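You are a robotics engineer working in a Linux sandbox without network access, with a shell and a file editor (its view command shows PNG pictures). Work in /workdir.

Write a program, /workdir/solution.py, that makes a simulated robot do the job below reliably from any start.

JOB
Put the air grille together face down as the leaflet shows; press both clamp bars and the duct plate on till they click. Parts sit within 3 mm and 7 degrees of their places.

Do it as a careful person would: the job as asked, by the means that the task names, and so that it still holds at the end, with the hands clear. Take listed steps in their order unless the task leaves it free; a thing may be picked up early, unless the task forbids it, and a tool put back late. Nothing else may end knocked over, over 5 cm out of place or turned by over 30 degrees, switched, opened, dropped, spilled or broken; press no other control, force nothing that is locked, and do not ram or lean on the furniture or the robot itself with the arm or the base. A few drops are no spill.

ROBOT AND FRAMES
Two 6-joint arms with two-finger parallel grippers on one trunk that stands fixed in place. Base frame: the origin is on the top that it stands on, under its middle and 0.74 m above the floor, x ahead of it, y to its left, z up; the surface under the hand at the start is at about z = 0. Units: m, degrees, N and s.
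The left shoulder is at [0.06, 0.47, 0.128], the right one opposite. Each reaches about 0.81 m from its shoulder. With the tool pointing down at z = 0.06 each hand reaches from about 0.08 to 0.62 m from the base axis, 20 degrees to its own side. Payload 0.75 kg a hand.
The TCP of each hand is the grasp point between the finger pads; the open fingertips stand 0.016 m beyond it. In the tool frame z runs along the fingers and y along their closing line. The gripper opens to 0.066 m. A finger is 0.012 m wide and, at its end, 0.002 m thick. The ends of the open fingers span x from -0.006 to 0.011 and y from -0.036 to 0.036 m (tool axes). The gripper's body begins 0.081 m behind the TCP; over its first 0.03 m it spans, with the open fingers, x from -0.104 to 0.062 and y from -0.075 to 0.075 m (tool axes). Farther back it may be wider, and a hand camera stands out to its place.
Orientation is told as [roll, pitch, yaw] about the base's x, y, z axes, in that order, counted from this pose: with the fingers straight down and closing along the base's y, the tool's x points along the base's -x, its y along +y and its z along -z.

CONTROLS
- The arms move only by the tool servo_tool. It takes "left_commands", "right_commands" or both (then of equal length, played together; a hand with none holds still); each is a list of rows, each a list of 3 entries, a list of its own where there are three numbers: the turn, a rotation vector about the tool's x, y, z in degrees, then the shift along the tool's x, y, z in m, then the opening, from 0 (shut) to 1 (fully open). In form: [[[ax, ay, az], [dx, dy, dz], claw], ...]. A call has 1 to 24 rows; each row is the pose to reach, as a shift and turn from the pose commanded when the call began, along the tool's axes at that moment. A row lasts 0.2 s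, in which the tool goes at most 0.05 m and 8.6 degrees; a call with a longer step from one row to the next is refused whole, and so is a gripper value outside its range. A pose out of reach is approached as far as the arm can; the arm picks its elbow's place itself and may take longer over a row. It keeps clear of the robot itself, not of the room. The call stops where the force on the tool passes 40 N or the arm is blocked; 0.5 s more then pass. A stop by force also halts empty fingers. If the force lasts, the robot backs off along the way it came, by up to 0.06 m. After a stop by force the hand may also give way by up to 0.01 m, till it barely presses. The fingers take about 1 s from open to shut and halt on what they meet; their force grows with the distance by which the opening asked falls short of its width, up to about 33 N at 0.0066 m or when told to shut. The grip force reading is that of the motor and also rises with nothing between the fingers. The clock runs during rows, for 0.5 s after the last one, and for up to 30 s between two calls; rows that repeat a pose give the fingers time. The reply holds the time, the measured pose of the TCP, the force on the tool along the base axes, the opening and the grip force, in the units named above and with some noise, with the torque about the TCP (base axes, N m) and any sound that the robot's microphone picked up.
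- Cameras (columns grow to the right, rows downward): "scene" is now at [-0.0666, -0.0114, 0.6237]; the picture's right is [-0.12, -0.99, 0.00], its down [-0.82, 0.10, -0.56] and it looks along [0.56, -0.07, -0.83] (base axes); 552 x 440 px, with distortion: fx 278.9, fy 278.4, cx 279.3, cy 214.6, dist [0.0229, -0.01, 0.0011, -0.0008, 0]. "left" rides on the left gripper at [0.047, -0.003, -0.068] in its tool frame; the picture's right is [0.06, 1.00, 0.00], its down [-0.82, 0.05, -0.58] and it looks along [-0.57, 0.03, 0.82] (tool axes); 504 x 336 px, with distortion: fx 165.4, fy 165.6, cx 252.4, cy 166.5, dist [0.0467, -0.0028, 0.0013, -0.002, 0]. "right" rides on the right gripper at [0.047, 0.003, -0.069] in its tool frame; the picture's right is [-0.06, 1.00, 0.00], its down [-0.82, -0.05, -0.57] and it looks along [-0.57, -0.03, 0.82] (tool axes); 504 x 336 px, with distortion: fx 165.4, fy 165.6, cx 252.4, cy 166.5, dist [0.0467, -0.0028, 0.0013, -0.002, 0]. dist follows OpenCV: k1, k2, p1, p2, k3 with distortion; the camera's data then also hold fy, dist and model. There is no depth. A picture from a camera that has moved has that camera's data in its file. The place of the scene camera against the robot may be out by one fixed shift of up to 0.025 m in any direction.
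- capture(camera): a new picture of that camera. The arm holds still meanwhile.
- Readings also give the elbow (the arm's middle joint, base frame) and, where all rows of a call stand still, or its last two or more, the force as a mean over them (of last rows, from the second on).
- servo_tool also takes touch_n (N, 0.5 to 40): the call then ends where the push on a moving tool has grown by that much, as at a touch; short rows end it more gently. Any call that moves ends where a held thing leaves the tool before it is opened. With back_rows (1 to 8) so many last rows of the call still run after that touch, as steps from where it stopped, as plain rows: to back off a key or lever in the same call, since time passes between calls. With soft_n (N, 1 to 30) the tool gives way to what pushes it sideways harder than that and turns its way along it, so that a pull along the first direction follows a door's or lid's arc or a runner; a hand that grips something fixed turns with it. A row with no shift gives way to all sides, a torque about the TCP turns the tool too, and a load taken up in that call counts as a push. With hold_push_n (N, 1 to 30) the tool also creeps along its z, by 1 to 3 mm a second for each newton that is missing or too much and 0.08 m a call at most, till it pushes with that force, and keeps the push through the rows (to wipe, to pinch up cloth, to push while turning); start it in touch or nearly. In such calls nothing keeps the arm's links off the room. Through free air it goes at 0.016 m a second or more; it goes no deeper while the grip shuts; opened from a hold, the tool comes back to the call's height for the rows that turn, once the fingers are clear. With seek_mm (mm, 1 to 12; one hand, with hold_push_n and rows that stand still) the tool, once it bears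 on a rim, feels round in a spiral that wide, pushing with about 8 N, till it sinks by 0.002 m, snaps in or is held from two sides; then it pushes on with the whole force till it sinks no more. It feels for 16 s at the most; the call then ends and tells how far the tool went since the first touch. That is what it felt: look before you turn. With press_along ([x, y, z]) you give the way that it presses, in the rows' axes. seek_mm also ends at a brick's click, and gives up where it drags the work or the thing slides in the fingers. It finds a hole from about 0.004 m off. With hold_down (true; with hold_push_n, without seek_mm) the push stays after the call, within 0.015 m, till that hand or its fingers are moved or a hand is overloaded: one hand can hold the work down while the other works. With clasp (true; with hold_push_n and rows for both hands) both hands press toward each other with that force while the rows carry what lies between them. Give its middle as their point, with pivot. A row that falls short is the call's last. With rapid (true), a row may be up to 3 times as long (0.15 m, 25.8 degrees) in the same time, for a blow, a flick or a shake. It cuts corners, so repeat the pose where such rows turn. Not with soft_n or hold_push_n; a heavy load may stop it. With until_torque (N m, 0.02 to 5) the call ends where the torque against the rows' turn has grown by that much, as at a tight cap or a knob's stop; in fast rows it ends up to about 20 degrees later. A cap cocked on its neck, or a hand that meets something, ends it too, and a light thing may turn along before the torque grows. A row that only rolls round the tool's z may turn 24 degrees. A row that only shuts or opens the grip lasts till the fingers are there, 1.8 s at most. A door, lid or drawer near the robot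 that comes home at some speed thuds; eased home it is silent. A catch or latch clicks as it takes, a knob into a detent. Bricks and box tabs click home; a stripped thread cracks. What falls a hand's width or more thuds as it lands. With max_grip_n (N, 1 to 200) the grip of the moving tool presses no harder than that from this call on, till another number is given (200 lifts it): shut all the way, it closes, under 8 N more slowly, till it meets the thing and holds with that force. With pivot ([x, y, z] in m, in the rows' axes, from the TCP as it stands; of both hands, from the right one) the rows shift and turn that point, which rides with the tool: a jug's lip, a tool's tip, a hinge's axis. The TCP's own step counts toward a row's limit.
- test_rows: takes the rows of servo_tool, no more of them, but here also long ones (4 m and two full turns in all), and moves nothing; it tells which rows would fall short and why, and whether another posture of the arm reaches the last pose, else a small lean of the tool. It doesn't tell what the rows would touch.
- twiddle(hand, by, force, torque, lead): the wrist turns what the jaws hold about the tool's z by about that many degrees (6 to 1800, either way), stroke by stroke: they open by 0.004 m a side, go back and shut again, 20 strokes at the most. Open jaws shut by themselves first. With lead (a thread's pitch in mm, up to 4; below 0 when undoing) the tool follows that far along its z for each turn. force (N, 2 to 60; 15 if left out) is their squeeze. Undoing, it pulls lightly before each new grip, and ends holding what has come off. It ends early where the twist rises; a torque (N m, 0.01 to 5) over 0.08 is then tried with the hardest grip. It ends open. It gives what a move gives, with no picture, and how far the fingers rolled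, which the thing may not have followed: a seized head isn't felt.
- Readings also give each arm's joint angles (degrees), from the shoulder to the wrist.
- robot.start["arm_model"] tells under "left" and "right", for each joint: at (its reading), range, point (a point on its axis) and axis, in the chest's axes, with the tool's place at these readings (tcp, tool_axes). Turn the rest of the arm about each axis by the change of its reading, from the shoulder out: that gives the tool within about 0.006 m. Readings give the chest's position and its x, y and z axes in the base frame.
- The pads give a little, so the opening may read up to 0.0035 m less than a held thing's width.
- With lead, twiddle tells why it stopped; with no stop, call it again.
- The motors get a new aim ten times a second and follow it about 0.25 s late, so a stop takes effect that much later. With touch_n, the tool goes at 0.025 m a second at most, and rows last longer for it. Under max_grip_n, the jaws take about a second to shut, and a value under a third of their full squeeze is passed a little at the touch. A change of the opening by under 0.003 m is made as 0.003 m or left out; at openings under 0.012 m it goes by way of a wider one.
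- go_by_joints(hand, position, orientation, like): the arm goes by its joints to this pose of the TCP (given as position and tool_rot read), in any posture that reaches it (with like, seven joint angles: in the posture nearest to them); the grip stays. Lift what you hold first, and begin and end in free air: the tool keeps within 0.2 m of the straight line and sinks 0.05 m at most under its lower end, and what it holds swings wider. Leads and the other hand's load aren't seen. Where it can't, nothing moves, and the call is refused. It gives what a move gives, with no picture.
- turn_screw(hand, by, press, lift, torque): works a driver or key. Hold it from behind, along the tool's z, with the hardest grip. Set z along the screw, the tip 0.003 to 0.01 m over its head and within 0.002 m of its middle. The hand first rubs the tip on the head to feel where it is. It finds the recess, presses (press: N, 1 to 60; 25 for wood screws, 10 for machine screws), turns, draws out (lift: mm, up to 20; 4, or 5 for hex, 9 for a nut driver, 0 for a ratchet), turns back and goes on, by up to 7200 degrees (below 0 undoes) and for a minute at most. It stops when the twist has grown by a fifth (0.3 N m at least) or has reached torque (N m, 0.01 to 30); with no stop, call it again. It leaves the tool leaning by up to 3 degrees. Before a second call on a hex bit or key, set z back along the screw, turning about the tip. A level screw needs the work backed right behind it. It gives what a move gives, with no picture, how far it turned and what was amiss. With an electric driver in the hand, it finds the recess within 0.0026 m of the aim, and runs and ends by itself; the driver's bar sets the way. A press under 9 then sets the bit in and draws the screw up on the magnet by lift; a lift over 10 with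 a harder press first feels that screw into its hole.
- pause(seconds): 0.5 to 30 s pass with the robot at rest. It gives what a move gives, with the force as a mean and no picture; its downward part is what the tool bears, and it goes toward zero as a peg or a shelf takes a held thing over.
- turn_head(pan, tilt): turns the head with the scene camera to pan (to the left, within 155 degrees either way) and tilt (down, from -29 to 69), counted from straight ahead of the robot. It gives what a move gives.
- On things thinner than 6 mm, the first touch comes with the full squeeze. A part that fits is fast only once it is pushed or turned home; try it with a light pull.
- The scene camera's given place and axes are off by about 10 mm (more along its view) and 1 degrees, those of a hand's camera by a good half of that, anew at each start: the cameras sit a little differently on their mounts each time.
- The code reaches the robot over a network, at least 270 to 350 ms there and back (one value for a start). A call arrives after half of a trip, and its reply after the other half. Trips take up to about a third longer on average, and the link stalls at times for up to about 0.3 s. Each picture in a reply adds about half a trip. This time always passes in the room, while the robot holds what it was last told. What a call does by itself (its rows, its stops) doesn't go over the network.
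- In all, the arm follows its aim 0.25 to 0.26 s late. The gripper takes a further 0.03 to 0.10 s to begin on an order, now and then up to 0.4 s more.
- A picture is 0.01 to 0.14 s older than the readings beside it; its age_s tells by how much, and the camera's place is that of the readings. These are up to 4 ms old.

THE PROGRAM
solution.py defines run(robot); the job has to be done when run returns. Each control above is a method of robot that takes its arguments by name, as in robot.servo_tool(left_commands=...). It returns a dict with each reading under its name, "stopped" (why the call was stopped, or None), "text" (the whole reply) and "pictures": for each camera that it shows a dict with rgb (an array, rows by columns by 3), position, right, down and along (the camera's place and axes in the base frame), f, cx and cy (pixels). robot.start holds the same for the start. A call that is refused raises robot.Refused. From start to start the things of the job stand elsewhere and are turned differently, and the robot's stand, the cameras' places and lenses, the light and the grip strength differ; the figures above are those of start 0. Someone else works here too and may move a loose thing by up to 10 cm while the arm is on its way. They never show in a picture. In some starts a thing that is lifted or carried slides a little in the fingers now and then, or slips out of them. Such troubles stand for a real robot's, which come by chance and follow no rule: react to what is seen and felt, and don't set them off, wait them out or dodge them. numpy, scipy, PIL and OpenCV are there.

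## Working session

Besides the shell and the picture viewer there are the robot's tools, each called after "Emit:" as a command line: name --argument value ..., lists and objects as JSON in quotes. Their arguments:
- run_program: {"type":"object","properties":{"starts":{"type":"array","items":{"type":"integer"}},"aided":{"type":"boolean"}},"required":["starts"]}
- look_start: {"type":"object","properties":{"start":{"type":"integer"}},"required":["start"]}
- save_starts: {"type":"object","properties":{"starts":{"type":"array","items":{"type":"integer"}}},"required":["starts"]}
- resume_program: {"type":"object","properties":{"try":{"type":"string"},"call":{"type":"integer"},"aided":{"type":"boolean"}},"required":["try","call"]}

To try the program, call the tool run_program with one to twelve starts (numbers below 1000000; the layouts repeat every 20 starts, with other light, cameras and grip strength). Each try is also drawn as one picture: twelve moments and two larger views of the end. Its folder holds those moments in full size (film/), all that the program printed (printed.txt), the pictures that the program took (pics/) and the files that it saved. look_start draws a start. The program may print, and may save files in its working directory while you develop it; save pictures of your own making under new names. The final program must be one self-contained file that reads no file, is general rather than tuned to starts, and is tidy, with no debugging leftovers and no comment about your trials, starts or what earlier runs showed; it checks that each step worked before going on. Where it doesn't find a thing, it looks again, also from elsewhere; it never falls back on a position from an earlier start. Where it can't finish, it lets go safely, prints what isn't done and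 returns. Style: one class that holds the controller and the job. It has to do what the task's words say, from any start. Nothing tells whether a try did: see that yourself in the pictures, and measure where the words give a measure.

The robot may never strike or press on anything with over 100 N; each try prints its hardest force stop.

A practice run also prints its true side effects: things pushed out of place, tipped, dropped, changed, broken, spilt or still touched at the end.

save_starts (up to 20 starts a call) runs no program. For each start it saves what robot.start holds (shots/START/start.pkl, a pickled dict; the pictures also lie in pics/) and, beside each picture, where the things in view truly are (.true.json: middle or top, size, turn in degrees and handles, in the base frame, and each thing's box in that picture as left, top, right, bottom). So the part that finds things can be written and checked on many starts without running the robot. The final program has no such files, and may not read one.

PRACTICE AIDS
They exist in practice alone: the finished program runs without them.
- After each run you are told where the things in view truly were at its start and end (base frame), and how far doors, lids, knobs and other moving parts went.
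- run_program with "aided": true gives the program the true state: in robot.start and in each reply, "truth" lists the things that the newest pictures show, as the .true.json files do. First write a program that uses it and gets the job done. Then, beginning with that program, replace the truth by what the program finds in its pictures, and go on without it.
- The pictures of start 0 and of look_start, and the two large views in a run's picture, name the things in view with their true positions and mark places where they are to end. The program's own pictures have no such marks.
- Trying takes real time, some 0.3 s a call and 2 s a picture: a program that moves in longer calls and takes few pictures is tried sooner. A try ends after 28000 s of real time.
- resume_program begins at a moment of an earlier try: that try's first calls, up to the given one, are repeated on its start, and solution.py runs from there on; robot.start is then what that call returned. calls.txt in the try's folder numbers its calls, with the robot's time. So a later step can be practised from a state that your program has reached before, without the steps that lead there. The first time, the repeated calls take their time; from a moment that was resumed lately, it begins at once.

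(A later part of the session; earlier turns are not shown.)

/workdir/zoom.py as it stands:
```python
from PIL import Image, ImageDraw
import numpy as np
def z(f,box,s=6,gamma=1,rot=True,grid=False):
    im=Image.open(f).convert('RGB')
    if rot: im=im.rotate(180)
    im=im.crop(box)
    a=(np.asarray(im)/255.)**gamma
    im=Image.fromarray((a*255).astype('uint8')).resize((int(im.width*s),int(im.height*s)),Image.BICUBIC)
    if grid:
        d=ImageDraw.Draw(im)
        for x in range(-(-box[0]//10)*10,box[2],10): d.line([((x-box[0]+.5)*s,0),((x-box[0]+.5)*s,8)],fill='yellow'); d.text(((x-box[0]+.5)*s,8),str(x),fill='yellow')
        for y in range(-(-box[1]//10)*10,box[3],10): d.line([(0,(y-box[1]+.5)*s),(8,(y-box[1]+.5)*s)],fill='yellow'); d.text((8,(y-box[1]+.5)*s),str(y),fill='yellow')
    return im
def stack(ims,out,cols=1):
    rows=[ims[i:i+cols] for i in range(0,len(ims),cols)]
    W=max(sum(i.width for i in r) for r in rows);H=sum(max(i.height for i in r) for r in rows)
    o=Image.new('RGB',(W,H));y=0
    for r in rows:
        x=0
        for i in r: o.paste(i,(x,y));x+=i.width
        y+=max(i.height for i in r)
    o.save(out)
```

```bash
cd /workdir; cat src/a_geom.py src/b_shape.py src/c_parts.py
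```

```text
"""Puts the air grille together: slats, clamp bars, filter cassette, duct plate, draught shutter.

Every part is a small solid model whose edges are fitted to the camera pictures. A part in the
hand is steered into place by measuring it and its seat in one and the same picture.
Lengths are in millimetres and angles in degrees, except in the calls to the robot.
"""
from itertools import product
from types import SimpleNamespace as Record

import cv2
import numpy as np
from numpy.linalg import inv, norm
from scipy.optimize import least_squares
from scipy.spatial import ConvexHull
from scipy.spatial.transform import Rotation


# ---------------------------------------------------------------- poses (4 x 4 matrices)

def pose(position=(0, 0, 0), turn=(0, 0, 0)):
    """A pose from a position and a rotation vector."""
    T = np.eye(4)
    T[:3, :3] = cv2.Rodrigues(np.radians(np.array(turn, float)))[0]
    T[:3, 3] = position
    return T


def flat(x=0, y=0, z=0, yaw=0):
    return pose((x, y, z), (0, 0, yaw))


def unpose(T):
    """Position and rotation vector as six numbers."""
    return np.r_[T[:3, 3], Rotation.from_matrix(T[:3, :3]).as_rotvec(degrees=True)]


def apply(T, points):
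    return np.asarray(points, float) @ T[:3, :3].T + T[:3, 3]


def yaw_of(T):
    return np.degrees(np.arctan2(T[1, 0], T[0, 0]))


def tilt_of(T):
    return np.degrees(np.arccos(np.clip(T[2, 2], -1, 1)))


def wrap(angle, period=360):
    return (angle + period / 2) % period - period / 2


def level(T, z=None):
    """The same pose without its tilt."""
    return flat(T[0, 3], T[1, 3], T[2, 3] if z is None else z, yaw_of(T))

# ---------------------------------------------------------------- solid models

PAINT = dict(table=(170, 150, 125), board=(185, 145, 95), white=(220, 212, 198), black=(55, 53, 50),
             orange=(200, 100, 62), teal=(72, 125, 115), mesh=(68, 65, 61), steel=(150, 150, 150),
             flap=(90, 90, 90), shadow=(60, 58, 55))


def box(paint, xs, ys, zs):
    return [(np.array([(x, y, z) for x in xs for y in ys for z in zs], float), paint)]


def prism(paint, section, axis, ends):
    return [(np.array([np.insert(p, axis, e) for p in np.array(section, float) for e in ends]), paint)]


def disc(paint, radius, zs, sides=24):
    angles = np.arange(sides) * 2 * np.pi / sides
    return prism(paint, radius * np.c_[np.cos(angles), np.sin(angles)], 2, zs)


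def ring(paint, radii, zs, sides=24):
    angles = np.array([0, 0, 1, 1]) * 2 * np.pi / sides
    section = np.tile(radii, 2)[:, None] * np.c_[np.cos(angles), np.sin(angles)]
    return around(prism(paint, section, 2, zs), sides)


def moved(solids, T):
    return [(apply(T, corners), paint) for corners, paint in solids]


def around(solids, copies):
    return [s for k in range(copies) for s in moved(solids, flat(yaw=360 * k / copies))]


def model(solids, spacing=2.5):
    """Convex solids as face planes for ray casting, with points spread along their edges."""
    faces, points, spans = [], [], []
    for corners, _ in solids:
        planes = ConvexHull(corners).equations
        planes = planes[np.unique(planes.round(5) + 0.0, axis=0, return_index=True)[1]]
        faces.append(planes)
        on = (abs(corners @ planes[:, :3].T + planes[:, 3]) < 1e-4).astype(int)
        for i, j in np.argwhere(np.triu(on @ on.T == 2, 1)):
            count = max(1, int(norm(corners[j] - corners[i]) / spacing))
            span = (corners[j] - corners[i]) / count
            points += [corners[i] + (k + 0.5) * span for k in range(count)]
            spans += [span] * count
    # The few edges across a long thin part are all that tells where it ends, so they count for more.
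    spans = np.array(spans)
    lengthwise = abs(spans[:, 0]) > abs(spans[:, 1:]).max(1)
    crosswise = abs(spans[:, 1]) > abs(spans[:, ::2]).max(1)
    emphasis = np.where(crosswise, np.clip(lengthwise.sum() / max(3 * crosswise.sum(), 1), 1, 16), 1)
    most = max(map(len, faces))
    middles = np.array([corners.mean(0) for corners, _ in solids])
    return Record(solids=solids, planes=np.array([np.resize(f, (most, 4)) for f in faces]),
                  points=np.array(points), spans=spans, emphasis=emphasis, middles=middles,
                  radii=np.array([norm(c - m, axis=1).max() for (c, _), m in zip(solids, middles)]),
                  colours=np.array([PAINT[paint] for _, paint in solids], float))


def only(shape, keep):
    """The model with just some of its edge points."""
    return Record(**{**vars(shape), **{key: vars(shape)[key][keep] for key in ('points', 'spans', 'emphasis')}})


def cast(bodies, rays):
    """Depth, colour and normal where unit rays from the camera first meet (model, pose) bodies."""
    depth = np.full(len(rays), np.inf)
    colour, normal = np.zeros((2, len(rays), 3))
    for shape, T in bodies:
        origin, local = inv(T)[:3, 3], rays @ T[:3, :3]
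        towards = shape.middles - origin
        ray, solid = np.nonzero((towards ** 2).sum(1) - (local @ towards.T) ** 2 < shape.radii ** 2)
        planes = shape.planes[solid]
        slope = np.einsum('ijk,ik->ij', planes[..., :3], local[ray]) + 1e-12
        reach = -(shape.planes[..., :3] @ origin + shape.planes[..., 3])[solid] / slope
        entries = np.where(slope < 0, reach, -np.inf)
        entry = entries.max(1)
        hit = np.flatnonzero((entry > 0) & (entry < np.where(slope > 0, reach, np.inf).min(1))
                             & (entry < depth[ray]))
        hit = hit[np.argsort(-entry[hit])]
        depth[ray[hit]] = entry[hit]
        colour[ray[hit]] = shape.colours[solid[hit]]
        normal[ray[hit]] = planes[hit, entries[hit].argmax(1), :3] @ T[:3, :3].T
    return depth, colour, normal


# ---------------------------------------------------------------- the parts (origin: middle of the underside)

def frame_solids():
    """The slots run along x; the combs and the seats of the clamp bars lie at x = -50 and 50."""
    wall = prism('white', [(80, 3), (84, 3), (84, 44), (81.1, 44), (80, 40)], 0, (-84, 84))
    solids = around(wall + box('white', (-105, 105), (80, 105), (0, 3)), 4)
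    comb = box('black', (45, 55), (-80, 80), (3, 4))
    for y in range(-70, 71, 20):
        tooth = [(y + s * w, z) for s in (-1, 1) for w, z in ((7.85, 4), (7.85, 12), (5.85, 16))]
        comb += prism('black', tooth, 0, (45, 55))
    for ys in ((-80, -74), (74, 80)):
        comb += box('black', (43.35, 56.65), ys, (12, 24))
        for s in (-1, 1):
            post = [(50 + s * w, z) for w, z in ((6.65, 12), (10.35, 12), (10.35, 33.4), (8.85, 33.4), (6.65, 29.9))]
            comb += prism('black', post, 1, ys)
    return solids + around(comb, 2)


def cassette_solids():
    quarter = box('teal', (-79, 71.5), (71.5, 79), (0, 8)) + box('teal', (10, 71.5), (-2.9, 2.9), (1, 8))
    return around(quarter, 4) + disc('teal', 11, (1, 24)) + box('mesh', (-71.5, 71.5), (-71.5, 71.5), (1, 5.6))


def plate_solids():
    return (box('steel', (-88.5, 88.5), (-88.5, 88.5), (0, 11)) + ring('steel', (37.6, 40), (11, 46))
            + ring('steel', (33.3, 37.6), (11, 23.5)))


def shutter_solids():
    """The tab runs along x."""
    return (ring('white', (31.5, 36), (0, 18)) + disc('flap', 31.5, (1, 7))
            + box('white', (-31.5, 31.5), (-2, 2), (2, 18)) + box('white', (-17.5, 17.5), (-2, 2), (18, 38)))


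def finger_solids(opening, whole=False):
    """The fingertips in the tool frame or, if `whole`, all of the fingers that the camera sees."""
    tip = ((-2.2, 8.0), (0.3, 1.2), 16)
    pieces = [[tip, ((-10.7, 13.4), (2.4, 11.8), -10)]]
    if whole:
        pieces = [[tip, ((-20, 18), (3.5, 21), -36), ((-45, 18), (4, 26), -85)],
                  [((-20, 17), (4, 22), -33), ((-20, 21), (4, 34), -42), ((-20, 21), (4, 42), -85)]]
    return [(np.array([(x, side * (opening / 2 + y), z) for xs, ys, z in piece for x in xs for y in ys]), 'black')
            for piece in pieces for side in (-1, 1)]


def kind(name, solids, period, floor, **handling):
    """A sort of thing: it looks the same every `period` degrees and usually rests at height `floor`.

    The fingertips take it at `pinch`, from directions `every` so many degrees, open by `wide` before and
    by `loose` after; they then read about `thick`. It enters its seat with its underside at height `mouth`.
    """
    shape = model(solids)
    size = np.ptp(shape.points, axis=0)
    return Record(name=name, shape=shape, period=period, floor=floor, ground='board' if floor else 'table',
                  radius=norm(shape.points[:, :2], axis=1).max(), top=size[2], slim=size[0] > 5 * size[1], **handling)


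SLAT = kind('slat', box('white', (-79, 79), (-1.5, 1.5), (0, 20)), 180, 9,
            pinch=(-32, 0, 8), every=180, wide=22, loose=9, thick=1.8, mouth=44)
BAR = kind('clamp bar', box('orange', (-79.5, 79.5), (-6, 6), (0, 10)), 180, 9,
           pinch=(-30, 0, 2.5), every=180, wide=26, loose=20, thick=10.7, mouth=44)
CASSETTE = kind('filter cassette', cassette_solids(), 90, 9,
                pinch=(0, 0, 11), every=15, wide=50, loose=36, thick=20.6, mouth=44)
PLATE = kind('duct plate', plate_solids(), 90, 9,
             pinch=(0, 38.8, 29), every=15, wide=26, loose=16, thick=2.2, mouth=44)
SHUTTER = kind('draught shutter', shutter_solids(), 180, 9,
               pinch=(0, 0, 23), every=180, wide=30, loose=16, thick=3.8, mouth=82)
FRAME = kind('frame', frame_solids(), 180, 0, pinch=(0, 82, 32), every=90, wide=24, loose=20, thick=3)
RACK = kind('row of slats', [s for k in range(-3, 4) for s in moved(SLAT.shape.solids, flat(0, 28 * k))], 180, 9)


def assembled(parts):
    """The frame with parts in it as one thing, without the edges that are lost in its shadows."""
    solids = list(FRAME.shape.solids)
    for part in parts:
        solids += moved(part.kind.shape.solids, part.seat)
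        if part.kind is SLAT:
            solids += moved(box('shadow', (-81, 81), (-20, 20), (-4, -3.5)), part.seat)
        if part.kind is PLATE:
            solids += moved(ring('shadow', (37.4, 37.6), (11, 45.8)) + disc('shadow', 37.5, (11, 23.6)), part.seat)
    shape = model(solids)
    shape.emphasis[:] = 1
    x, y, z = shape.points.T
    inside, radius = np.maximum(abs(x), abs(y)) < 82, np.hypot(x, y)
    shaded = inside & (z < 20) & (y < max([part.seat[1, 3] + 8 for part in parts if part.kind is SLAT], default=-99))
    shiny = (radius < 41) & (z > 46) & ((z < 81.9) | (radius > 37.7))
    return Record(**{**vars(FRAME), 'shape': only(shape, ~shaded & ~shiny & ((z > 0.6) | ~inside))})
```

```bash
cd /workdir; cat src/d_vision.py src/e_arm.py
```

```text
# ---------------------------------------------------------------- fitting models to pictures

CHANNELS = np.array([[0.3, 0.5, 0.2], [2.5, -2.5, 0], [0, 2.5, -2.5]])    # light, red-green, green-blue


def project(view, points):
    """Pixels of points given in the camera's frame."""
    x, y = np.moveaxis(points[..., :2] / np.maximum(points[..., 2:], 1), -1, 0)
    k1, k2, p1, p2 = view.dist[:4]
    r = np.minimum(x * x + y * y, 6)
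    gain = 1 + k1 * r + k2 * r * r
    return np.stack([x * gain + 2 * p1 * x * y + p2 * (r + 2 * x * x),
                     y * gain + 2 * p2 * x * y + p1 * (r + 2 * y * y)], -1) * view.focal + view.centre


def rays_of(view, pixels):
    rays = np.c_[(pixels - view.centre) / view.focal, np.ones(len(pixels))]
    for _ in range(8):
        rays[:, :2] += 0.8 * (pixels - project(view, 10 * rays)) / view.focal
    return rays / norm(rays, axis=1, keepdims=True)


def make_view(picture):
    """A picture with its lens and, as `camera`, its pose as the robot reports it."""
    camera = np.eye(4)
    axes = np.transpose([picture['right'], picture['down'], picture['along']])
    camera[:3, :3] = Rotation.from_matrix(axes).as_matrix()
    camera[:3, 3] = 1000 * np.array(picture['position'])
    rgb = cv2.GaussianBlur(np.asarray(picture['rgb'], np.float32), (0, 0), 0.6)
    return Record(rgb=rgb, camera=camera, dist=picture['dist'], size=np.array(rgb.shape[1::-1]),
                  focal=np.array([picture['f'], picture['fy']]),
                  centre=np.array([picture['cx'], picture['cy']]),
                  hidden=np.zeros(rgb.shape[:2], bool), fingers=[], maps={})


def features(rgb):
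    """Brightness and two colour differences, in a form that does not change with the exposure."""
    return np.log(rgb + 20) @ CHANNELS.T.astype(np.float32)


def outline(view, shape, T, others=(), ground='table', clip=True):
    """The edges of a model at pose T (camera frame) that should show, and the step across each."""
    points = apply(T, shape.points)
    pixels = project(view, points)
    seen = points[:, 2] > 10
    if clip:
        seen &= ((pixels > 3) & (pixels < view.size - 4)).all(1)
        seen[seen] = ~view.hidden[tuple(pixels[seen].round().astype(int).T[::-1])] | (shape.emphasis[seen] > 1)
    index = np.flatnonzero(seen)
    bodies = [(shape, T), *others, *(view.fingers if clip else ())]
    distance = norm(points[index], axis=1)
    free = cast(bodies, points[index] / distance[:, None])[0] > distance - 0.3
    index, distance = index[free], distance[free]
    along = project(view, apply(T, shape.points[index] + shape.spans[index] / 10)) - pixels[index]
    length = norm(along, axis=1) + 1e-9
    across = along[:, ::-1] * (-1, 1) / length[:, None]
    step, bend, joined, facing = 0, 0, True, 0
    for side in (-1, 1):
        rays = rays_of(view, pixels[index] + 0.6 * side * across)
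        depth, colour, normal = cast(bodies, rays)
        shade = 0.55 + 0.45 * np.maximum(normal @ T[:3, 2], 0) ** 2
        step = step + side * features(np.where(np.isinf(depth)[:, None], PAINT[ground], colour * shade[:, None]))
        near = abs(depth - distance) < 0.025 * distance
        joined = joined & near
        facing = facing + side * ((depth < 1.2 * distance) * (1 + normal @ T[:3, 2]) + near)
        bend = bend + side * np.array([rays * np.minimum(depth, 1e4)[:, None], normal])
    # Inside corners and the line where a part stands lie in shadow: little brightness step shows there.
    shaded = joined & ((bend[0] * bend[1]).sum(1) < 0) | (shape.points[index, 2] < 0.1)
    step[shaded, 0] -= np.clip(step[shaded, 0], -0.55, 0.55)
    contrast = norm(step, axis=1)
    keep = contrast > 0.25
    weight = np.minimum(10 * length, 4) * np.minimum(contrast, 0.7) * np.where(shaded, 0.4, 1)
    return Record(index=index[keep], points=shape.points[index[keep]], pixels=pixels[index[keep]],
                  across=across[keep], step=step[keep] / contrast[keep, None], weight=weight[keep],
                  outward=-np.sign(facing[keep]), emphasis=(weight * shape.emphasis[index])[keep])


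def crossings(view, edges, reach):
    """Offsets and strengths of the picture's steps of the expected kind across each edge point."""
    offsets = np.arange(-reach - 1.5, reach + 1.6, 0.5)
    grid = edges.pixels[:, None] + offsets[:, None] * edges.across[:, None]
    along = edges.across[:, None, ::-1] * (-1, 1)
    rgb = sum(cv2.remap(view.rgb, (grid + k * along).astype(np.float32), None, cv2.INTER_CUBIC,
                        borderMode=cv2.BORDER_REPLICATE) for k in (-1, 0, 1)) / 3 + 20
    rgb = np.maximum(rgb, 10)
    light = rgb @ CHANNELS[0]
    profile = (rgb / light[..., None]) @ CHANNELS.T
    profile[..., 0] = light / light.mean(1, keepdims=True)
    change = profile[:, 2:] - profile[:, :-2]
    slope = np.einsum('ijk,ik->ij', change, edges.step)
    before, here, after = slope[:, :-2], slope[:, 1:-1], slope[:, 2:]
    peak = (here > before) & (here >= after) & (here > 0)
    fine = 0.25 * (before - after) / np.minimum(before - 2 * here + after, -1e-9)
    return offsets[2:-2] + fine * peak, peak * here ** 2 / (here ** 2 + 0.05 ** 2)


def refine(view, shape, T, slack, others=(), ground='table', prior=None, reaches=(6, 3, 2)):
    """Fits a model's pose (camera frame) to the picture.

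    `slack` is how far it may be from `prior` along and about each of the model's own axes.
    Gives the pose, the share of the expected edges that were found, and how much of them is in view.
    """
    prior, swell = T if prior is None else prior, 0
    # Glare and blur make a thin part look thicker by `swell` pixels, which must not pass for nearness.
    stiffness = np.diag(1 / np.square([*slack, 1 if shape.emphasis.max() > 1 else 0.01]))
    nudges = [pose(d[:3], d[3:]) for d in np.eye(6) * 0.01]
    for reach in reaches:
        edges = outline(view, shape, T, others, ground)
        if len(edges.points) < 8:
            return Record(pose=T, score=0.0, seen=0.0, spread=np.asarray(slack, float))
        offsets, strength = crossings(view, edges, reach)

        def shift(at):
            moves = project(view, apply(at, edges.points)) - edges.pixels
            return (moves * edges.across).sum(1) + swell * edges.outward

        for blur in np.geomspace(reach / 2, max(reach / 6, 0.45), 6):
            now = shift(T)
            gaps = offsets - now[:, None]
            votes = strength * np.exp(-0.5 * (gaps / blur) ** 2)
            weights = edges.emphasis / (votes.sum(1) + 0.15) / (8 * blur ** 2)
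            rates = np.transpose([(shift(T @ nudge) - now) / 0.01 for nudge in nudges] + [edges.outward])
            certainty = rates.T @ (rates * (weights * votes.sum(1))[:, None]) + stiffness
            pull = rates.T @ (weights * (votes * gaps).sum(1)) - stiffness @ [*unpose(inv(prior) @ T), swell]
            change = np.linalg.solve(certainty, pull)
            T, swell = T @ pose(change[:3], change[3:6]), swell + change[6]
    found = (strength * np.exp(-0.5 * ((offsets - shift(T)[:, None]) / 0.7) ** 2)).max(1)
    return Record(pose=T, score=np.average(found, weights=edges.emphasis), seen=edges.weight.sum(),
                  spread=np.sqrt(np.diag(inv(certainty)))[:6], edges=edges, found=found, swell=swell)


def step_maps(view, tolerance):
    """For each channel and 16 directions: how clear a rising step lies within `tolerance` pixels."""
    if tolerance not in view.maps:
        image = cv2.GaussianBlur(features(view.rgb), (0, 0), 0.6)
        dx, dy = (cv2.Sobel(image, cv2.CV_32F, *order, scale=1 / 8) for order in ((1, 0), (0, 1)))
        size = np.hypot(dx, dy)
        clear = size ** 2 / (size ** 2 + 0.05 ** 2) * ~view.hidden[..., None]
        kernel = cv2.getStructuringElement(cv2.MORPH_ELLIPSE, (2 * tolerance + 1,) * 2)
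        maps = []
        for angle in np.arange(16, dtype=np.float32) * np.float32(np.pi / 8):
            match = np.maximum((dx * np.cos(angle) + dy * np.sin(angle)) / (size + 1e-6), 0) ** 8
            maps.append(cv2.GaussianBlur(cv2.dilate(clear * match, kernel), (0, 0), 1))
        view.maps[tolerance] = np.array(maps)
    return view.maps[tolerance]


def sweep(view, shape, T, shifts, tolerance, others=(), ground='table'):
    """How well the model matches at pose T (camera frame) moved by each of the shifts."""
    scores = np.zeros(len(shifts))
    edges = outline(view, shape, T, others, ground, clip=False)
    if len(edges.points) < 8:
        return scores
    total = np.cumsum(edges.emphasis)
    hopeful = np.arange(len(shifts))
    for count in (40, 160):
        pick = np.searchsorted(total, (np.arange(count) + 0.5) / count * total[-1])
        channel = abs(edges.step[pick]).argmax(1)
        rising = edges.across[pick] * np.sign(edges.step[pick, channel])[:, None]
        direction = np.round(np.arctan2(rising[:, 1], rising[:, 0]) * 8 / np.pi).astype(int) % 16
        pixels = project(view, (apply(T, edges.points[pick]) + shifts[hopeful, None]).astype(np.float32))
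        inside = ((pixels > 0) & (pixels < view.size - 1)).all(2)
        u, v = np.moveaxis(np.clip(pixels + 0.5, 0, view.size - 1).astype(int), -1, 0)
        inside &= ~view.hidden[v, u]
        match = step_maps(view, tolerance)[direction, v, u, channel]
        scores[:] = 0
        scores[hopeful] = (match * inside).sum(1) / (inside.sum(1) + 0.2 * count)
        hopeful = np.argsort(-scores)[:max(50, len(shifts) // 12)]
    return scores


def search(view, kind, around, reach, turn, slack, others=(), tries=2, heights=(0,)):
    """Fits of a thing that lies within `reach` and `turn` of the pose `around`, best first.

    All poses are in the base frame here, those of the `others` that may hide the thing too.
    """
    to_camera = inv(view.camera)
    others = [(shape, to_camera @ T) for shape, T in others]
    distance = norm(apply(to_camera, around[:3, 3]))
    tolerance = 2 if distance > 400 else 3
    step = tolerance * distance / view.focal[0]
    tiles = int(np.ceil(reach / (0.25 * distance)))
    grid = np.linspace(-1, 1, 2 * int(np.ceil(reach / tiles / step)) + 1) * reach / tiles
    shifts = np.array(list(product(grid, grid, heights)))
    middles = (2 * np.arange(tiles) + 1) * reach / tiles - reach
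    turn = min(turn, kind.period / 2)
    yaws = np.linspace(-turn, turn, 1 + 2 * int(turn / min(np.degrees(2 * step / kind.radius), 15) + 0.7))
    candidates = []
    for x, y, yaw in product(middles, middles, yaws if len(yaws) > 1 else [0]):
        T = flat(x + around[0, 3], y + around[1, 3], 0, yaw) @ flat(*-around[:2, 3]) @ around
        scores = sweep(view, kind.shape, to_camera @ T, shifts @ to_camera[:3, :3].T, tolerance, others, kind.ground)
        candidates += [(scores[i], pose(shifts[i]) @ T) for i in np.argsort(-scores)[:40]]
    starts = []
    for score, T in sorted(candidates, key=lambda c: -c[0]):
        if len(starts) < tries and score > 0.15 and all(gap(kind, T, S) > 4 * step for S in starts):
            starts.append(T)
    near = reach <= 15
    if near:
        starts += [around @ flat(x) for x in ((0, -5, 5) if kind.slim else (0,))]
    fits = [refine(view, kind.shape, to_camera @ T, slack, others, kind.ground, to_camera @ (around if near else T),
                   reaches=(2 * tolerance + 1, 4, 3, 2)) for T in starts]
    for fit in fits:
        fit.world = view.camera @ fit.pose
    distinct = []
    for fit in sorted(fits, key=lambda fit: 0.004 * near * gap(kind, fit.world, around) - fit.score):
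        if kind is BAR and redness(view, apply(fit.pose, [(x, 0, 10) for x in range(-70, 71, 10)])) < 0.42:
            continue
        if all(gap(kind, fit.world, better.world) > 8 for better in distinct):
            distinct.append(fit)
    return distinct


def gap(kind, A, B):
    """How far apart two poses of a thing lie on the table, at its rim."""
    return norm(A[:2, 3] - B[:2, 3]) + kind.radius * abs(np.radians(wrap(yaw_of(A) - yaw_of(B), kind.period))) / 2


def nominal_mount(hand):
    side = SIDE[hand]
    return flat(47, -3 * side, -68.8) @ pose(turn=(-2 * side, -35, 0)) @ flat(yaw=90 - 3.43 * side)


def find_mount(view, hand, opening):
    """Where the camera really sits on the hand, from the outline of the fingertips."""
    lift = flat(z=11)
    tips = model(moved(finger_solids(opening), lift), 1)
    tips = only(tips, tips.points[:, 2] > 1.1)
    tips.emphasis[:] = 1
    T = inv(lift @ nominal_mount(hand))
    steps = np.arange(-21, 22, 1.5)
    shifts = np.array(list(product(steps, steps, steps[::2])))
    T = pose(shifts[sweep(view, tips, T, shifts, 2).argmax()]) @ T
    fit = refine(view, tips, T, (9, 9, 9, 0.5, 0.5, 0.5), reaches=(8, 5, 3, 2))
    return inv(fit.pose @ lift)


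def hide_fingers(view, mount, opening):
    """Marks the part of a hand camera's picture that its own fingers cover."""
    view.fingers = [(model(finger_solids(opening, whole=True), 99), inv(mount))]
    u, v = np.meshgrid(np.arange(1.5, view.size[0], 4), np.arange(1.5, view.size[1], 4))
    covered = np.isfinite(cast(view.fingers, rays_of(view, np.c_[u.ravel(), v.ravel()]))[0]).reshape(u.shape)
    covered = cv2.resize(covered.astype(np.uint8), tuple(view.size), interpolation=cv2.INTER_NEAREST)
    view.hidden = cv2.dilate(covered, np.ones((7, 7), np.uint8)) > 0


def redness(view, points):
    """How much redder than most of the picture it is at these points (camera frame)."""
    u, v = np.clip(project(view, points).round(), 0, view.size - 1).astype(int).T
    if view.hidden[v, u].all():
        return 0
    usual = np.median(features(view.rgb[::4, ::4][~view.hidden[::4, ::4]])[:, 1])
    return np.median(features(view.rgb[v, u][~view.hidden[v, u]])[:, 1]) - usual

# ---------------------------------------------------------------- the arms

SIDE = dict(left=1, right=-1)
DOWN = pose(turn=(0, 180, 0))
UPPER_ARM, FOREARM, HAND = np.array([60, 0, 300]), 300, 199.7
OPEN = 66.0
LONGEST = 590           # the greatest distance from shoulder to wrist that is used
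HAND_BALLS = np.array([(-62, 0, -120), (10, -35, -120), (10, 35, -120), (45, 0, -95), (0, 0, -200), (0, 0, -45)])


def shoulder(hand):
    return np.array([60, 470 * SIDE[hand], 128])


def tool_pose(hand, joints):
    waist, lift, elbow, roll, wrist, spin = joints
    s = -SIDE[hand]
    return (flat(*shoulder(hand), s * waist) @ pose(turn=(0, lift, 0)) @ pose(UPPER_ARM, (0, elbow - 90, 0))
            @ pose((FOREARM, 0, 0), (s * roll, 0, 0)) @ pose(turn=(0, wrist, 0))
            @ pose((HAND, 0, 0), (s * spin, 0, 0)) @ pose(turn=(0, 90, 0)))


def stretch(hand, T):
    """Distance from the shoulder to the wrist with the tool at T."""
    return norm(T[:3, 3] - HAND * T[:3, 2] - shoulder(hand))


def joint_angles(hand, T):
    wrist = T[:3, 3] - HAND * T[:3, 2] - shoulder(hand)
    upper, kink = norm(UPPER_ARM), np.arctan2(UPPER_ARM[0], UPPER_ARM[2])
    bend = np.arccos(np.clip((wrist @ wrist - upper ** 2 - FOREARM ** 2) / (2 * upper * FOREARM), -1, 1))
    lift = (np.arctan2(norm(wrist[:2]), wrist[2]) - kink
            - np.arctan2(FOREARM * np.sin(bend), upper + FOREARM * np.cos(bend)))
    waist, lift, elbow = np.degrees([np.arctan2(wrist[1], wrist[0]), lift, bend + kink])
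    rest = inv(flat(yaw=waist) @ pose(turn=(0, lift + elbow - 90, 0))) @ T @ pose(turn=(0, -90, 0))
    roll, pitch, spin = Rotation.from_matrix(rest[:3, :3]).as_euler('XYX', degrees=True)
    s = -SIDE[hand]
    return np.array([s * waist, lift, elbow, s * roll, pitch, s * spin])


def hand_at(position, yaw, lean=0):
    """The tool pointing down with its camera looking along `yaw`, its fingers leaning that way."""
    return flat(*position, yaw) @ pose(turn=(0, -lean, 0)) @ DOWN


def tips_at(position, yaw, lean=0):
    """As `hand_at`, with the position being that of the fingertips."""
    return hand_at(position, yaw, lean) @ pose((-3, 0, -16))


def raised(T, height):
    return pose((0, 0, height)) @ T


def heading(hand, position):
    """The direction in which the arm points to reach a position."""
    x, y = position[:2] - shoulder(hand)[:2]
    return np.degrees(np.arctan2(y, x))


def joint_play(hand, T):
    """How far each joint has to be aimed off against its sag, and how far its friction holds it back."""
    out = norm((T[:3, 3] - HAND * T[:3, 2] - shoulder(hand))[:2]) - 200
    return (np.array([0, -0.35 - 0.0026 * out, -0.55, 0, 0, 0]),
            np.array([0.27, 0.3 + 0.0015 * out, 0.5, 0.12, 0.17, 0.33]))


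def between(A, B, share):
    step = unpose(inv(A) @ B) * share
    return A @ pose(step[:3], step[3:])


def joint_offsets(sightings):
    """The offsets of both arms' joint readings with which the things seen lie level and stay where they are."""
    def misfit(offsets):
        terms, earlier = [offsets / np.tile((1.7, 1, 1, 4, 4, 4), 2)], {}
        offsets = dict(zip(SIDE, offsets.reshape(2, 6)))
        for hand, thing, joints, in_tool in sightings:
            T = tool_pose(hand, joints + offsets[hand]) @ in_tool
            terms.append([(T[2, 3] - thing.kind.floor) / 1.5, *np.degrees(T[:2, 2]) / 0.35])
            before, seen_by = earlier.get(id(thing), (T, hand))
            step = unpose(inv(before) @ T)
            step[5] = wrap(step[5], thing.kind.period)
            terms.append(step[[0, 1, 5]] / ((1, 1, 0.4) if hand == seen_by else (3, 3, 2)))
            earlier[id(thing)] = T, hand
        return np.concatenate(terms)

    rough = least_squares(misfit, np.zeros(12), loss='soft_l1').x
    return dict(zip(SIDE, least_squares(misfit, rough, loss='cauchy', f_scale=2).x.reshape(2, 6)))


def crowding(T, other=None):
    """How far a hand at T comes too near to the trunk, to what stands behind the work, or to another hand."""
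    balls = apply(T, HAND_BALLS)
    trunk = 110 - norm(balls[:, :2], axis=1).min()
    ahead = (balls[:, 0] + 45 - 0.35 * balls[:, 2]).max() - max(T[0, 3], 440)
    beside = 0 if other is None else 115 - norm(balls[:, None] - apply(other, HAND_BALLS), axis=2).min()
    return max(trunk, 0) + max(beside, 0) + 0.3 * max(ahead, 0)


def within_reach(hand, T):
    """The pose, drawn towards the shoulder as far as need be."""
    inward = (shoulder(hand) - T[:3, 3]) * (1, 1, 0)
    while stretch(hand, T) > LONGEST:
        T = pose(2 * inward / norm(inward)) @ T
    return T


def rows_needed(A, B, pace):
    change = unpose(inv(A) @ B)
    return max(norm(change[:3]) / pace, norm(change[3:]) / 6, 1e-3)


def shares(A, B, pace):
    return np.linspace(0, 1, int(np.ceil(rows_needed(A, B, pace))) + 1)
```

```bash
cd /workdir; cat src/z_debug.py; cat dev.py sh.py lg.py
```

```text
# ---- development only
import pickle, time, traceback, re
np.set_printoptions(precision=1, suppress=True, linewidth=200)
LOG = open('dev.txt', 'w'); SHOTS = []; T0 = time.time()
_print = print
def say(*a): _print(*a, file=LOG, flush=True)
def print(*a): _print(*[str(x)[:110] for x in a]); say('TROUBLE', *a)
_refine, _search = refine, search
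DEPTH = [0]
def refine(view, shape, T, slack, others=(), *a, **k):
    f = _refine(view, shape, T, slack, others, *a, **k)
    if not DEPTH[0] and hasattr(view, 'fits'): view.fits.append((None, f, T, others and [(NAME(s), P) for s, P in others]))
    return f
def NAME(shape): return next((n for n, k in globals().items() if isinstance(k, Record) and getattr(k, 'shape', None) is shape), 'FRAME')
def search(view, kind, around, reach, turn, slack, others=(), *a, **k):
    DEPTH[0] += 1
    try: fs = _search(view, kind, around, reach, turn, slack, others, *a, **k)
    finally: DEPTH[0] -= 1
    if hasattr(view, 'fits'):
        for f in fs[:1]: view.fits.append((NAME(kind.shape), f, around, [(NAME(s), P) for s, P in others]))
    say('   search', kind.name, reach, ' ; '.join(f'sc {f.score:.2f} seen {f.seen:.0f} d {unpose(inv(around) @ f.world)}' for f in fs[:1]), [round(float(f.score), 2) for f in fs[1:3]])
    return fs
class Spy:
    def __init__(s, robot): s.r = robot; s.start = robot.start; s.Refused = robot.Refused; s.n = 0; s.truth = None
    def __getattr__(s, name):
        def call(**k):
            r = getattr(s.r, name)(**k); s.n += 1
            if r.get('truth'): s.truth = r['truth']
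            extra = [l for l in r['text'].split('\n') if not re.match(r'(time|left_|right_|chest|head pan|left joints|right joints)', l)]
            if name != 'capture' and (extra or r['stopped']): say(f'  #{s.n} {name} !!', r['stopped'], extra, {a: b for a, b in k.items() if a.endswith('_n')})
            return r
        return call
class Debug(GrilleJob):
    def look(s, camera):
        raw = {}
        r0 = s.robot
        class Tap:
            def capture(_, camera): raw.update(r0.capture(camera=camera)); return raw
        s.robot = Tap()
        try: v = super().look(camera)
        finally: s.robot = r0
        v.fits = []
        SHOTS.append(dict(call=r0.n, cam=camera, pic=raw['pictures'][camera], camera=v.camera, hidden=np.packbits(v.hidden), fits=v.fits, truth=raw.get('truth'),
                          tools={h: s.tool(h) for h in SIDE}, mounts={h: a.mount for h, a in s.arms.items()}, widths={h: a.width for h, a in s.arms.items()}))
        say(f'  look {len(SHOTS)-1} {camera} #{r0.n} t={s.reply["time"]} real={time.time()-T0:.0f}')
        return v
    def tr(s, name, near):
        L = [t for t in s.robot.truth or [] if t['name'].endswith(name)]
        if L:
            t = min(L, key=lambda t: norm(np.array(t['centre']) * 1000 - near[:3, 3] - (0, 0, 8)))
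            return flat(*np.array(t['centre'][:2]) * 1000, t['centre'][2] * 1000 - t['size'][2] * 500, t['yaw'] + 90 * ('bar' in name)), t['tilt']
    def measure_held(s, view, hand, afresh):
        p = s.arms[hand].held; a = p.in_hand; n = len(view.fits)
        try: super().measure_held(view, hand, afresh)
        finally:
            L = view.fits[n:]; f = min(L, key=lambda e: norm(s.arms[hand].mount @ e[1].pose - p.in_hand)); view.fits[n:] = [f]; f = f[1]
            say(f'   held sc {f.score:.2f} seen {f.seen:.0f} d', unpose(inv(a) @ p.in_hand), 'spr', f.spread[[0, 2, 4]], [round(float(e[1].score), 2) for e in L[1:]] or '')
    def rel(s, p, near):
        a, b = s.tr('frame', s.frame.pose), s.tr(p.kind.name, near)
        if a and b:
            F = a[0] @ flat(yaw=180 * round((yaw_of(s.frame.pose) - yaw_of(a[0])) / 180)); u = unpose(inv(p.seat) @ inv(F) @ b[0]); return f'truth {u[:3]} yaw {wrap(u[5], p.kind.period):.0f} tilt {b[1]}'
    def measure(s, hand, afresh=False):
        m = super().measure(hand, afresh); p = s.arms[hand].held
        say('   MEASURE', m, s.rel(p, s.tool(hand) @ p.in_hand), 'F', s.reply[hand + '_wrist_force']); return m
    def check(s, hand, part):
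        try: super().check(hand, part)
        finally: say('   CHECK', part.kind.name, s.off_seat(part, part.pose), s.rel(part, part.pose))
    def calibrate(s, hand, thing):
        super().calibrate(hand, thing); say('offsets', hand, s.arms[hand].offsets, 'mount', unpose(inv(nominal_mount(hand)) @ s.arms[hand].mount))
    def plan(s, hand, part, goals, *a):
        r = super().plan(hand, part, goals, *a); say('PLAN', part.kind.name, len(s.fitted), 'lean', round(180 - tilt_of(r[0])), 'at', unpose(part.pose), 'to', unpose(goals[r[1]])[[0, 1, 5]]); return r
    def grip(s, hand, opening):
        super().grip(hand, opening); say(f'  grip {opening} -> {s.arms[hand].width:.1f} #{s.robot.n}', s.reply[hand + '_finger_force'])
    def press(s, hand, *a, **k):
        A = s.tool(hand); r = super().press(hand, *a, **k); say('  pressed', s.tool(hand)[:3, 3] - A[:3, 3], s.reply[hand + '_wrist_force']); return r
def run(robot):
    try: job = Debug(Spy(robot)); job.run()
    except Exception:
        say(traceback.format_exc()); print(traceback.format_exc().splitlines()[-1][:200])
        try:
            for c in ('left', 'right', 'scene'): job.look(c)
        except Exception: pass
    finally:
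        for sh in SHOTS:
            sh['fits'] = [(n, dict(vars(f)), a, o) for n, f, a, o in sh['fits']]
            for _, f, _, _ in sh['fits']:
                if 'edges' in f: f['edges'] = f['edges'].points.astype('f4')
        pickle.dump(SHOTS, open('shots.pkl', 'wb'))
        say('END', len(job.fitted))
import glob,json,pickle,time,sys
exec(''.join(open(f).read() for f in sorted(glob.glob('/workdir/src/[a-e]_*.py'))))
from PIL import Image,ImageDraw
from zoom import stack
np.set_printoptions(precision=2,suppress=True,linewidth=200)
def loadv(f):
    d=json.load(open(f.replace('.png','.json')));d['rgb']=np.array(Image.open(f).convert('RGB'));v=make_view(d);v.raw=d['rgb'];v.name=f;return v
def darkmask(v):
    g=cv2.GaussianBlur(v.raw.astype('f4').max(2),(0,0),1);m=(g<42).astype('u1');m[:135]=0
    m=cv2.morphologyEx(m,cv2.MORPH_OPEN,np.ones((7,7),'u1'))
    n,l=cv2.connectedComponents(m);keep=set(l[-5:,:].ravel())|set(l[200:,:3].ravel())|set(l[200:,-3:].ravel());keep.discard(0)
    v.hidden=cv2.dilate(np.isin(l,list(keep)).astype('u1'),np.ones((9,9),'u1'))>0
    return v
def show(v,fits,s=2,gamma=.7,crop=None,text=None,mask=False):
    raw=v.raw.astype('f4')
    if mask: raw=raw+v.hidden[...,None]*np.array([0,0,70])
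    im=cv2.resize(((raw.clip(0,255)/255.)**gamma*255).astype('u1'),None,fx=s,fy=s,interpolation=cv2.INTER_CUBIC);al=[]
    for f in fits:
        if isinstance(f,np.ndarray): uv,fd=f,np.zeros(len(f))
        elif not hasattr(f,'edges'): continue
        else: uv=project(v,apply(f.pose,f.edges.points));fd=f.found
        al.append(uv)
        for u,q in zip(uv,fd): cv2.circle(im,(int((u[0]+.5)*s),int((u[1]+.5)*s)),1 if s>2 else 0,(0,255,0) if q>.5 else (255,0,0),-1)
    if crop is True and al:
        a=np.concatenate(al);lo=np.maximum(a.min(0)-12,0)*s;hi=(a.max(0)+12)*s;im=im[int(lo[1]):int(hi[1]),int(lo[0]):int(hi[0])]
    elif crop not in(None,True): im=im[int(crop[1]*s):int(crop[3]*s),int(crop[0]*s):int(crop[2]*s)]
    im=Image.fromarray(im[::-1,::-1] if v.raw.shape[0]<400 else im)
    if text: ImageDraw.Draw(im).text((2,2),text,fill=(255,255,0))
    return im
def calib(build,par,views,free,iters=(3,2,2,1.5),ground='table'):
    """views: [view,T(cam frame)]"""
    from scipy.optimize import least_squares
    for R in iters:
        sol=build(par);sh=model(sol,1.5);obs=[]
        V0=np.concatenate([c for c,_ in sol]);dV=[(np.concatenate([c for c,_ in build({**par,k:par[k]+.01})])-V0)/.01 for k in free]
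        # sample -> (i,j,t)
        ij=[];o=0
        for corners,_ in sol:
            planes = ConvexHull(corners).equations
            planes = planes[np.unique(planes.round(5) + 0.0, axis=0, return_index=True)[1]]
            on = (abs(corners @ planes[:, :3].T + planes[:, 3]) < 1e-4).astype(int)
            for i,j in np.argwhere(np.triu(on@on.T==2,1)):
                c=max(1,int(norm(corners[j]-corners[i])/1.5));ij+=[(i+o,j+o,(k+.5)/c) for k in range(c)]
            o+=len(corners)
        ij=np.array(ij);I,J,t=ij[:,0].astype(int),ij[:,1].astype(int),ij[:,2:]
        dP=np.array([d[I]*(1-t)+d[J]*t for d in dV])
        for v,T in views:
            e=outline(v,sh,T,ground=ground);off,st=crossings(v,e,R);w=st*np.exp(-(off/R)**2);k=w.argmax(1);r=np.arange(len(k));ok=st[r,k]>.4
            obs.append((e.index[ok],e.across[ok],(e.pixels+e.across*off[r,k][:,None])[ok]))
        nf=len(free)
        def res(x):
            P=sh.points+np.tensordot(x[:nf],dP,1);out=[x*.1]
            for i,((v,T),(idx,n,u)) in enumerate(zip(views,obs)):
                d=x[nf+6*i:][:6];out.append(((project(v,apply(T@pose(d[:3],d[3:]),P[idx]))-u)*n).sum(1))
            return np.concatenate(out)
        r=least_squares(res,np.zeros(nf+6*len(views)),loss='cauchy',f_scale=R/5,max_nfev=15)
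        par={**par,**{k:par[k]+r.x[i] for i,k in enumerate(free)}}
        for i,vw in enumerate(views): d=r.x[nf+6*i:][:6];vw[1]=vw[1]@pose(d[:3],d[3:])
        print(R,len(r.fun),np.median(abs(r.fun)).round(3),{k:round(float(par[k]),2) for k in free})
    return par
def coarse(v,sh,W,rad=25,yaws=(-6,-3,0,3,6),ground='table',slack=(30,30,10,5,5,10),tol=3):
    g=np.arange(-rad,rad+1,2.5);S=np.array([(x,y,0) for x in g for y in g]);Ci=inv(v.camera);c=[]
    for a in yaws:
        T=Ci@W@flat(yaw=a);sc=sweep(v,sh,T,S@Ci[:3,:3].T,tol,ground=ground);k=sc.argmax();c.append((sc[k],Ci@pose(S[k])@W@flat(yaw=a)))
    c.sort(key=lambda q:-q[0])
    return max((refine(v,sh,T,slack,ground=ground,reaches=(8,6,3,2)) for _,T in c[:3]),key=lambda f:f.score)
def plot(series,title='',w=310,h=230,yr=None):
    im=Image.new('RGB',(w,h),'white');d=ImageDraw.Draw(im);P=np.array([(x,y) for x,y,*_ in series],float)
    lo,hi=P.min(0)-1e-6,P.max(0)+1e-6
    if yr: lo[1],hi[1]=yr
    f=lambda x,y:(32+(x-lo[0])/(hi[0]-lo[0])*(w-40),h-16-(y-lo[1])/(hi[1]-lo[1])*(h-30))
    for k in np.linspace(0,1,5):
        y=lo[1]+k*(hi[1]-lo[1]);d.line([f(lo[0],y),f(hi[0],y)],fill=(220,220,220));d.text((0,f(0,y)[1]-5),'%.2f'%y,fill='black')
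        x=lo[0]+k*(hi[0]-lo[0]);d.text((f(x,0)[0]-12,h-12),'%.0f'%x,fill='black')
    for x,y,c,*r in series:
        u,v=f(x,y);d.ellipse([u-2,v-2,u+2,v+2],fill=c if not r or r[0] else None,outline=c)
    d.text((60,0),title,fill='black');return im
def loadrun(d):
    return pickle.load(open(glob.glob(f'/workdir/runs/{d}*/shots.pkl')[0],'rb'))
def viewof(sh):
    v=make_view(sh['pic']);v.raw=sh['pic']['rgb'];v.camera=sh['camera'];v.hidden=np.unpackbits(sh['hidden'])[:v.hidden.size].reshape(v.hidden.shape)>0
    if sh['cam']!='scene': hide_fingers(v,sh['mounts'][sh['cam']],sh['widths'][sh['cam']]+1)
    return v
def fitsof(sh):
    return [Record(**{**f,'edges':Record(points=f['edges'])}) for _,f,_,_ in sh['fits'] if 'edges' in f]
from dev import *
# sh.py run ids cols scale [raw] [crop]
S=loadrun(sys.argv[1]);ids=eval('['+sys.argv[2]+']');ids=[j for i in ids for j in (i if isinstance(i,range) else [i])]
raw='raw' in sys.argv;crop=next((eval(a) for a in sys.argv[5:] if ',' in a),None)
stack([show(viewof(S[i]),[] if raw else fitsof(S[i]),s=float(sys.argv[4]),gamma=.8,crop=crop,mask='mask' in sys.argv,text=f'{i} '+' '.join(f'{f.score:.2f}' for f in fitsof(S[i]))) for i in ids if i<len(S)],'v/a.png',int(sys.argv[3]))
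import sys,re,glob,numpy as np
np.set_printoptions(precision=1,suppress=True,linewidth=200)
G={}
for f in sorted(glob.glob(f'runs/{sys.argv[1]}_*/dev.txt')):
    L=open(f).read().split('\n')
    for i,l in enumerate(L):
        if l.startswith('   CHECK'):
            k=l.split()[1];m=np.array(re.search(r'\[(.*?)\]',l).group(1).split(),float);sc=float(re.search(r'sc ([\d.]+)',L[i-1]+' sc 0').group(1))
            G.setdefault(k,[]).append(np.r_[m,100*sc])
for k,v in G.items():
    v=np.array(v);print(k,len(v),'mean',v.mean(0),'maxabs',abs(v).max(0)[:6],'scores',np.sort(v[:,6])[:6])
```

```bash
cd /workdir; grep -n -E "PLAN|TROUBLE|CHECK|END|!!|pressed" runs/016_start1/dev.txt | cut -c1-200 | tail -60
```

```text
25:PLAN slat 0 lean 10 at [214.1 289.5   9.    0.    0.   85. ] to [ 367.1  -38.1 -177.5]
28:PLAN slat 0 lean 10 at [213.5 289.6   8.8   0.    0.   85. ] to [ 367.1  -38.1 -177.5]
52:   CHECK slat [ 0.  -0.3 -0.2 -0.5  0.1 -0.3] truth [-0.9  0.1  0. ] yaw -1 tilt 0
53:PLAN slat 1 lean 10 at [242.  287.1   9.    0.    0.   85. ] to [ 367.2  -19.1 -177.5]
56:PLAN slat 1 lean 10 at [241.8 287.3   9.1   0.    0.   85.1] to [ 367.2  -19.1 -177.5]
83:TROUBLE slat: the slat has slid in the fingers
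85:PLAN slat 1 lean 10 at [242.  287.7  10.5   0.5   0.1  85.2] to [ 366.9  -18.8 -177.5]
88:PLAN slat 1 lean 10 at [243.7 285.2  17.8   0.    0.   84.1] to [ 366.9  -18.8 -177.5]
107:TROUBLE slat: the slat has slid in the fingers
109:PLAN slat 1 lean 10 at [243.9 285.4  18.5   0.5  -0.1  84.1] to [ 367.   -18.4 -177.5]
112:PLAN slat 1 lean 10 at [244.6 285.5  18.1   0.    0.   83.2] to [ 367.   -18.4 -177.5]
140:   CHECK slat [ 0.  -0.1 -0.1 -0.5  0.  -0.1] truth [0.4 0.  0. ] yaw 0 tilt 0
141:PLAN slat 2 lean 10 at [269.9 284.6   9.    0.    0.   85. ] to [ 366.1    1.  -177.6]
144:PLAN slat 2 lean 10 at [269.8 284.6   8.6   0.    0.   85.1] to [ 366.1    1.  -177.6]
168:   CHECK slat [ 0.  -0.3 -0.1  0.1  0.1  0. ] truth [-0.3  0.   0. ] yaw 0 tilt 0
169:PLAN slat 3 lean 10 at [297.8 282.2   9.    0.    0.   85. ] to [ 364.1   23.2 -177.6]
172:PLAN slat 3 lean 10 at [298.  282.2   9.5   0.    0.   85.1] to [ 364.1   23.2 -177.6]
200:   CHECK slat [ 0.  -0.  -0.1 -0.4  0.  -0. ] truth [0. 0. 0.] yaw 0 tilt 0
201:PLAN slat 4 lean 10 at [325.7 279.8   9.    0.    0.   85. ] to [ 364.    41.3 -177.5]
204:PLAN slat 4 lean 10 at [325.9 279.8   8.9   0.    0.   85.1] to [ 364.    41.3 -177.5]
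240:   CHECK slat [ 0.  -0.1 -0.2 -0.3  0.  -0.2] truth [-0.7  0.   0. ] yaw 0 tilt 0
241:PLAN slat 5 lean 10 at [353.6 277.3   9.    0.    0.   85. ] to [ 363.3   61.3 -177.5]
244:PLAN slat 5 lean 10 at [353.8 277.5  10.    0.    0.   85.2] to [ 363.3   61.3 -177.5]
268:   CHECK slat [ 0.  -0.3 -0.1  0.1  0.  -0.1] truth [ 0.6 -0.   0. ] yaw 0 tilt 0
269:PLAN slat 6 lean 10 at [381.4 274.9   9.    0.    0.   85. ] to [ 362.4   81.6 -177.5]
272:PLAN slat 6 lean 10 at [381.7 275.   10.6   0.    0.   85. ] to [ 362.4   81.6 -177.5]
300:   CHECK slat [ 0.  -0.1 -0.1 -0.  -0.  -0.3] truth [ 0.9 -0.1  0. ] yaw 0 tilt 0
302:PLAN clamp bar 7 lean 10 at [413.5 270.3   9.    0.    0.   84.2] to [314.8  21.7  92.2]
305:PLAN clamp bar 7 lean 10 at [413.3 272.    8.2   0.    0.   85. ] to [314.8  21.7  92.2]
331:  #323 servo_tool !! None ['heard: snap'] {'hold_push_n': 22}
332:  pressed [ 2.4 -5.2 -1.6] [0.6, -0.3, 5.8]
337:   CHECK clamp bar [-0.   0.5 -0.1 -0.9  0.2 -0.1] truth [-0.4  0.1  0. ] yaw 0 tilt 0
338:PLAN clamp bar 8 lean 10 at [452.8 137.3   9.    0.    0.   -4. ] to [417.3  21.8 -87.2]
341:PLAN clamp bar 8 lean 10 at [464.8 138.5  -1.7   0.    0.   -4.8] to [417.3  21.8 -87.2]
367:  pressed [ 3.8 -6.3 -6.2] [-1.2, 1.1, 4.2]
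368:TROUBLE clamp bar: the clamp bar did not click
370:PLAN clamp bar 8 lean 10 at [464.7 139.3  -0.5   0.1   0.2  -4.5] to [417.   22.2 -87.2]
373:PLAN clamp bar 8 lean 10 at [449.5 141.6  -7.4   0.    0.   -4.8] to [417.   22.2 -87.2]
395:  pressed [ 5.9 -5.  -3.8] [-0.3, -0.1, 3.7]
396:TROUBLE clamp bar: the clamp bar did not click
398:PLAN clamp bar 8 lean 10 at [446.3 140.3  -5.9  -0.    0.   -5. ] to [418.7  19.5 -87.1]
401:PLAN clamp bar 8 lean 10 at [434.4 138.8  -5.9   0.    0.   -4.7] to [418.7  19.5 -87.1]
421:TROUBLE clamp bar: the clamp bar did not go in
423:PLAN clamp bar 8 lean 10 at [436.7 139.6  -4.2   0.   -0.1  -4.7] to [419.1  18.9 -85.9]
426:PLAN clamp bar 8 lean 10 at [429.9 138.2  -2.1   0.    0.   -4.4] to [419.1  18.9 -85.9]
452:  pressed [ 4.5 -6.5 -3. ] [-0.4, 0.3, 3.5]
453:TROUBLE clamp bar: the clamp bar did not click
466:TROUBLE <run_path>.Trouble: a clamp bar could not be fitted
470:END 8
```

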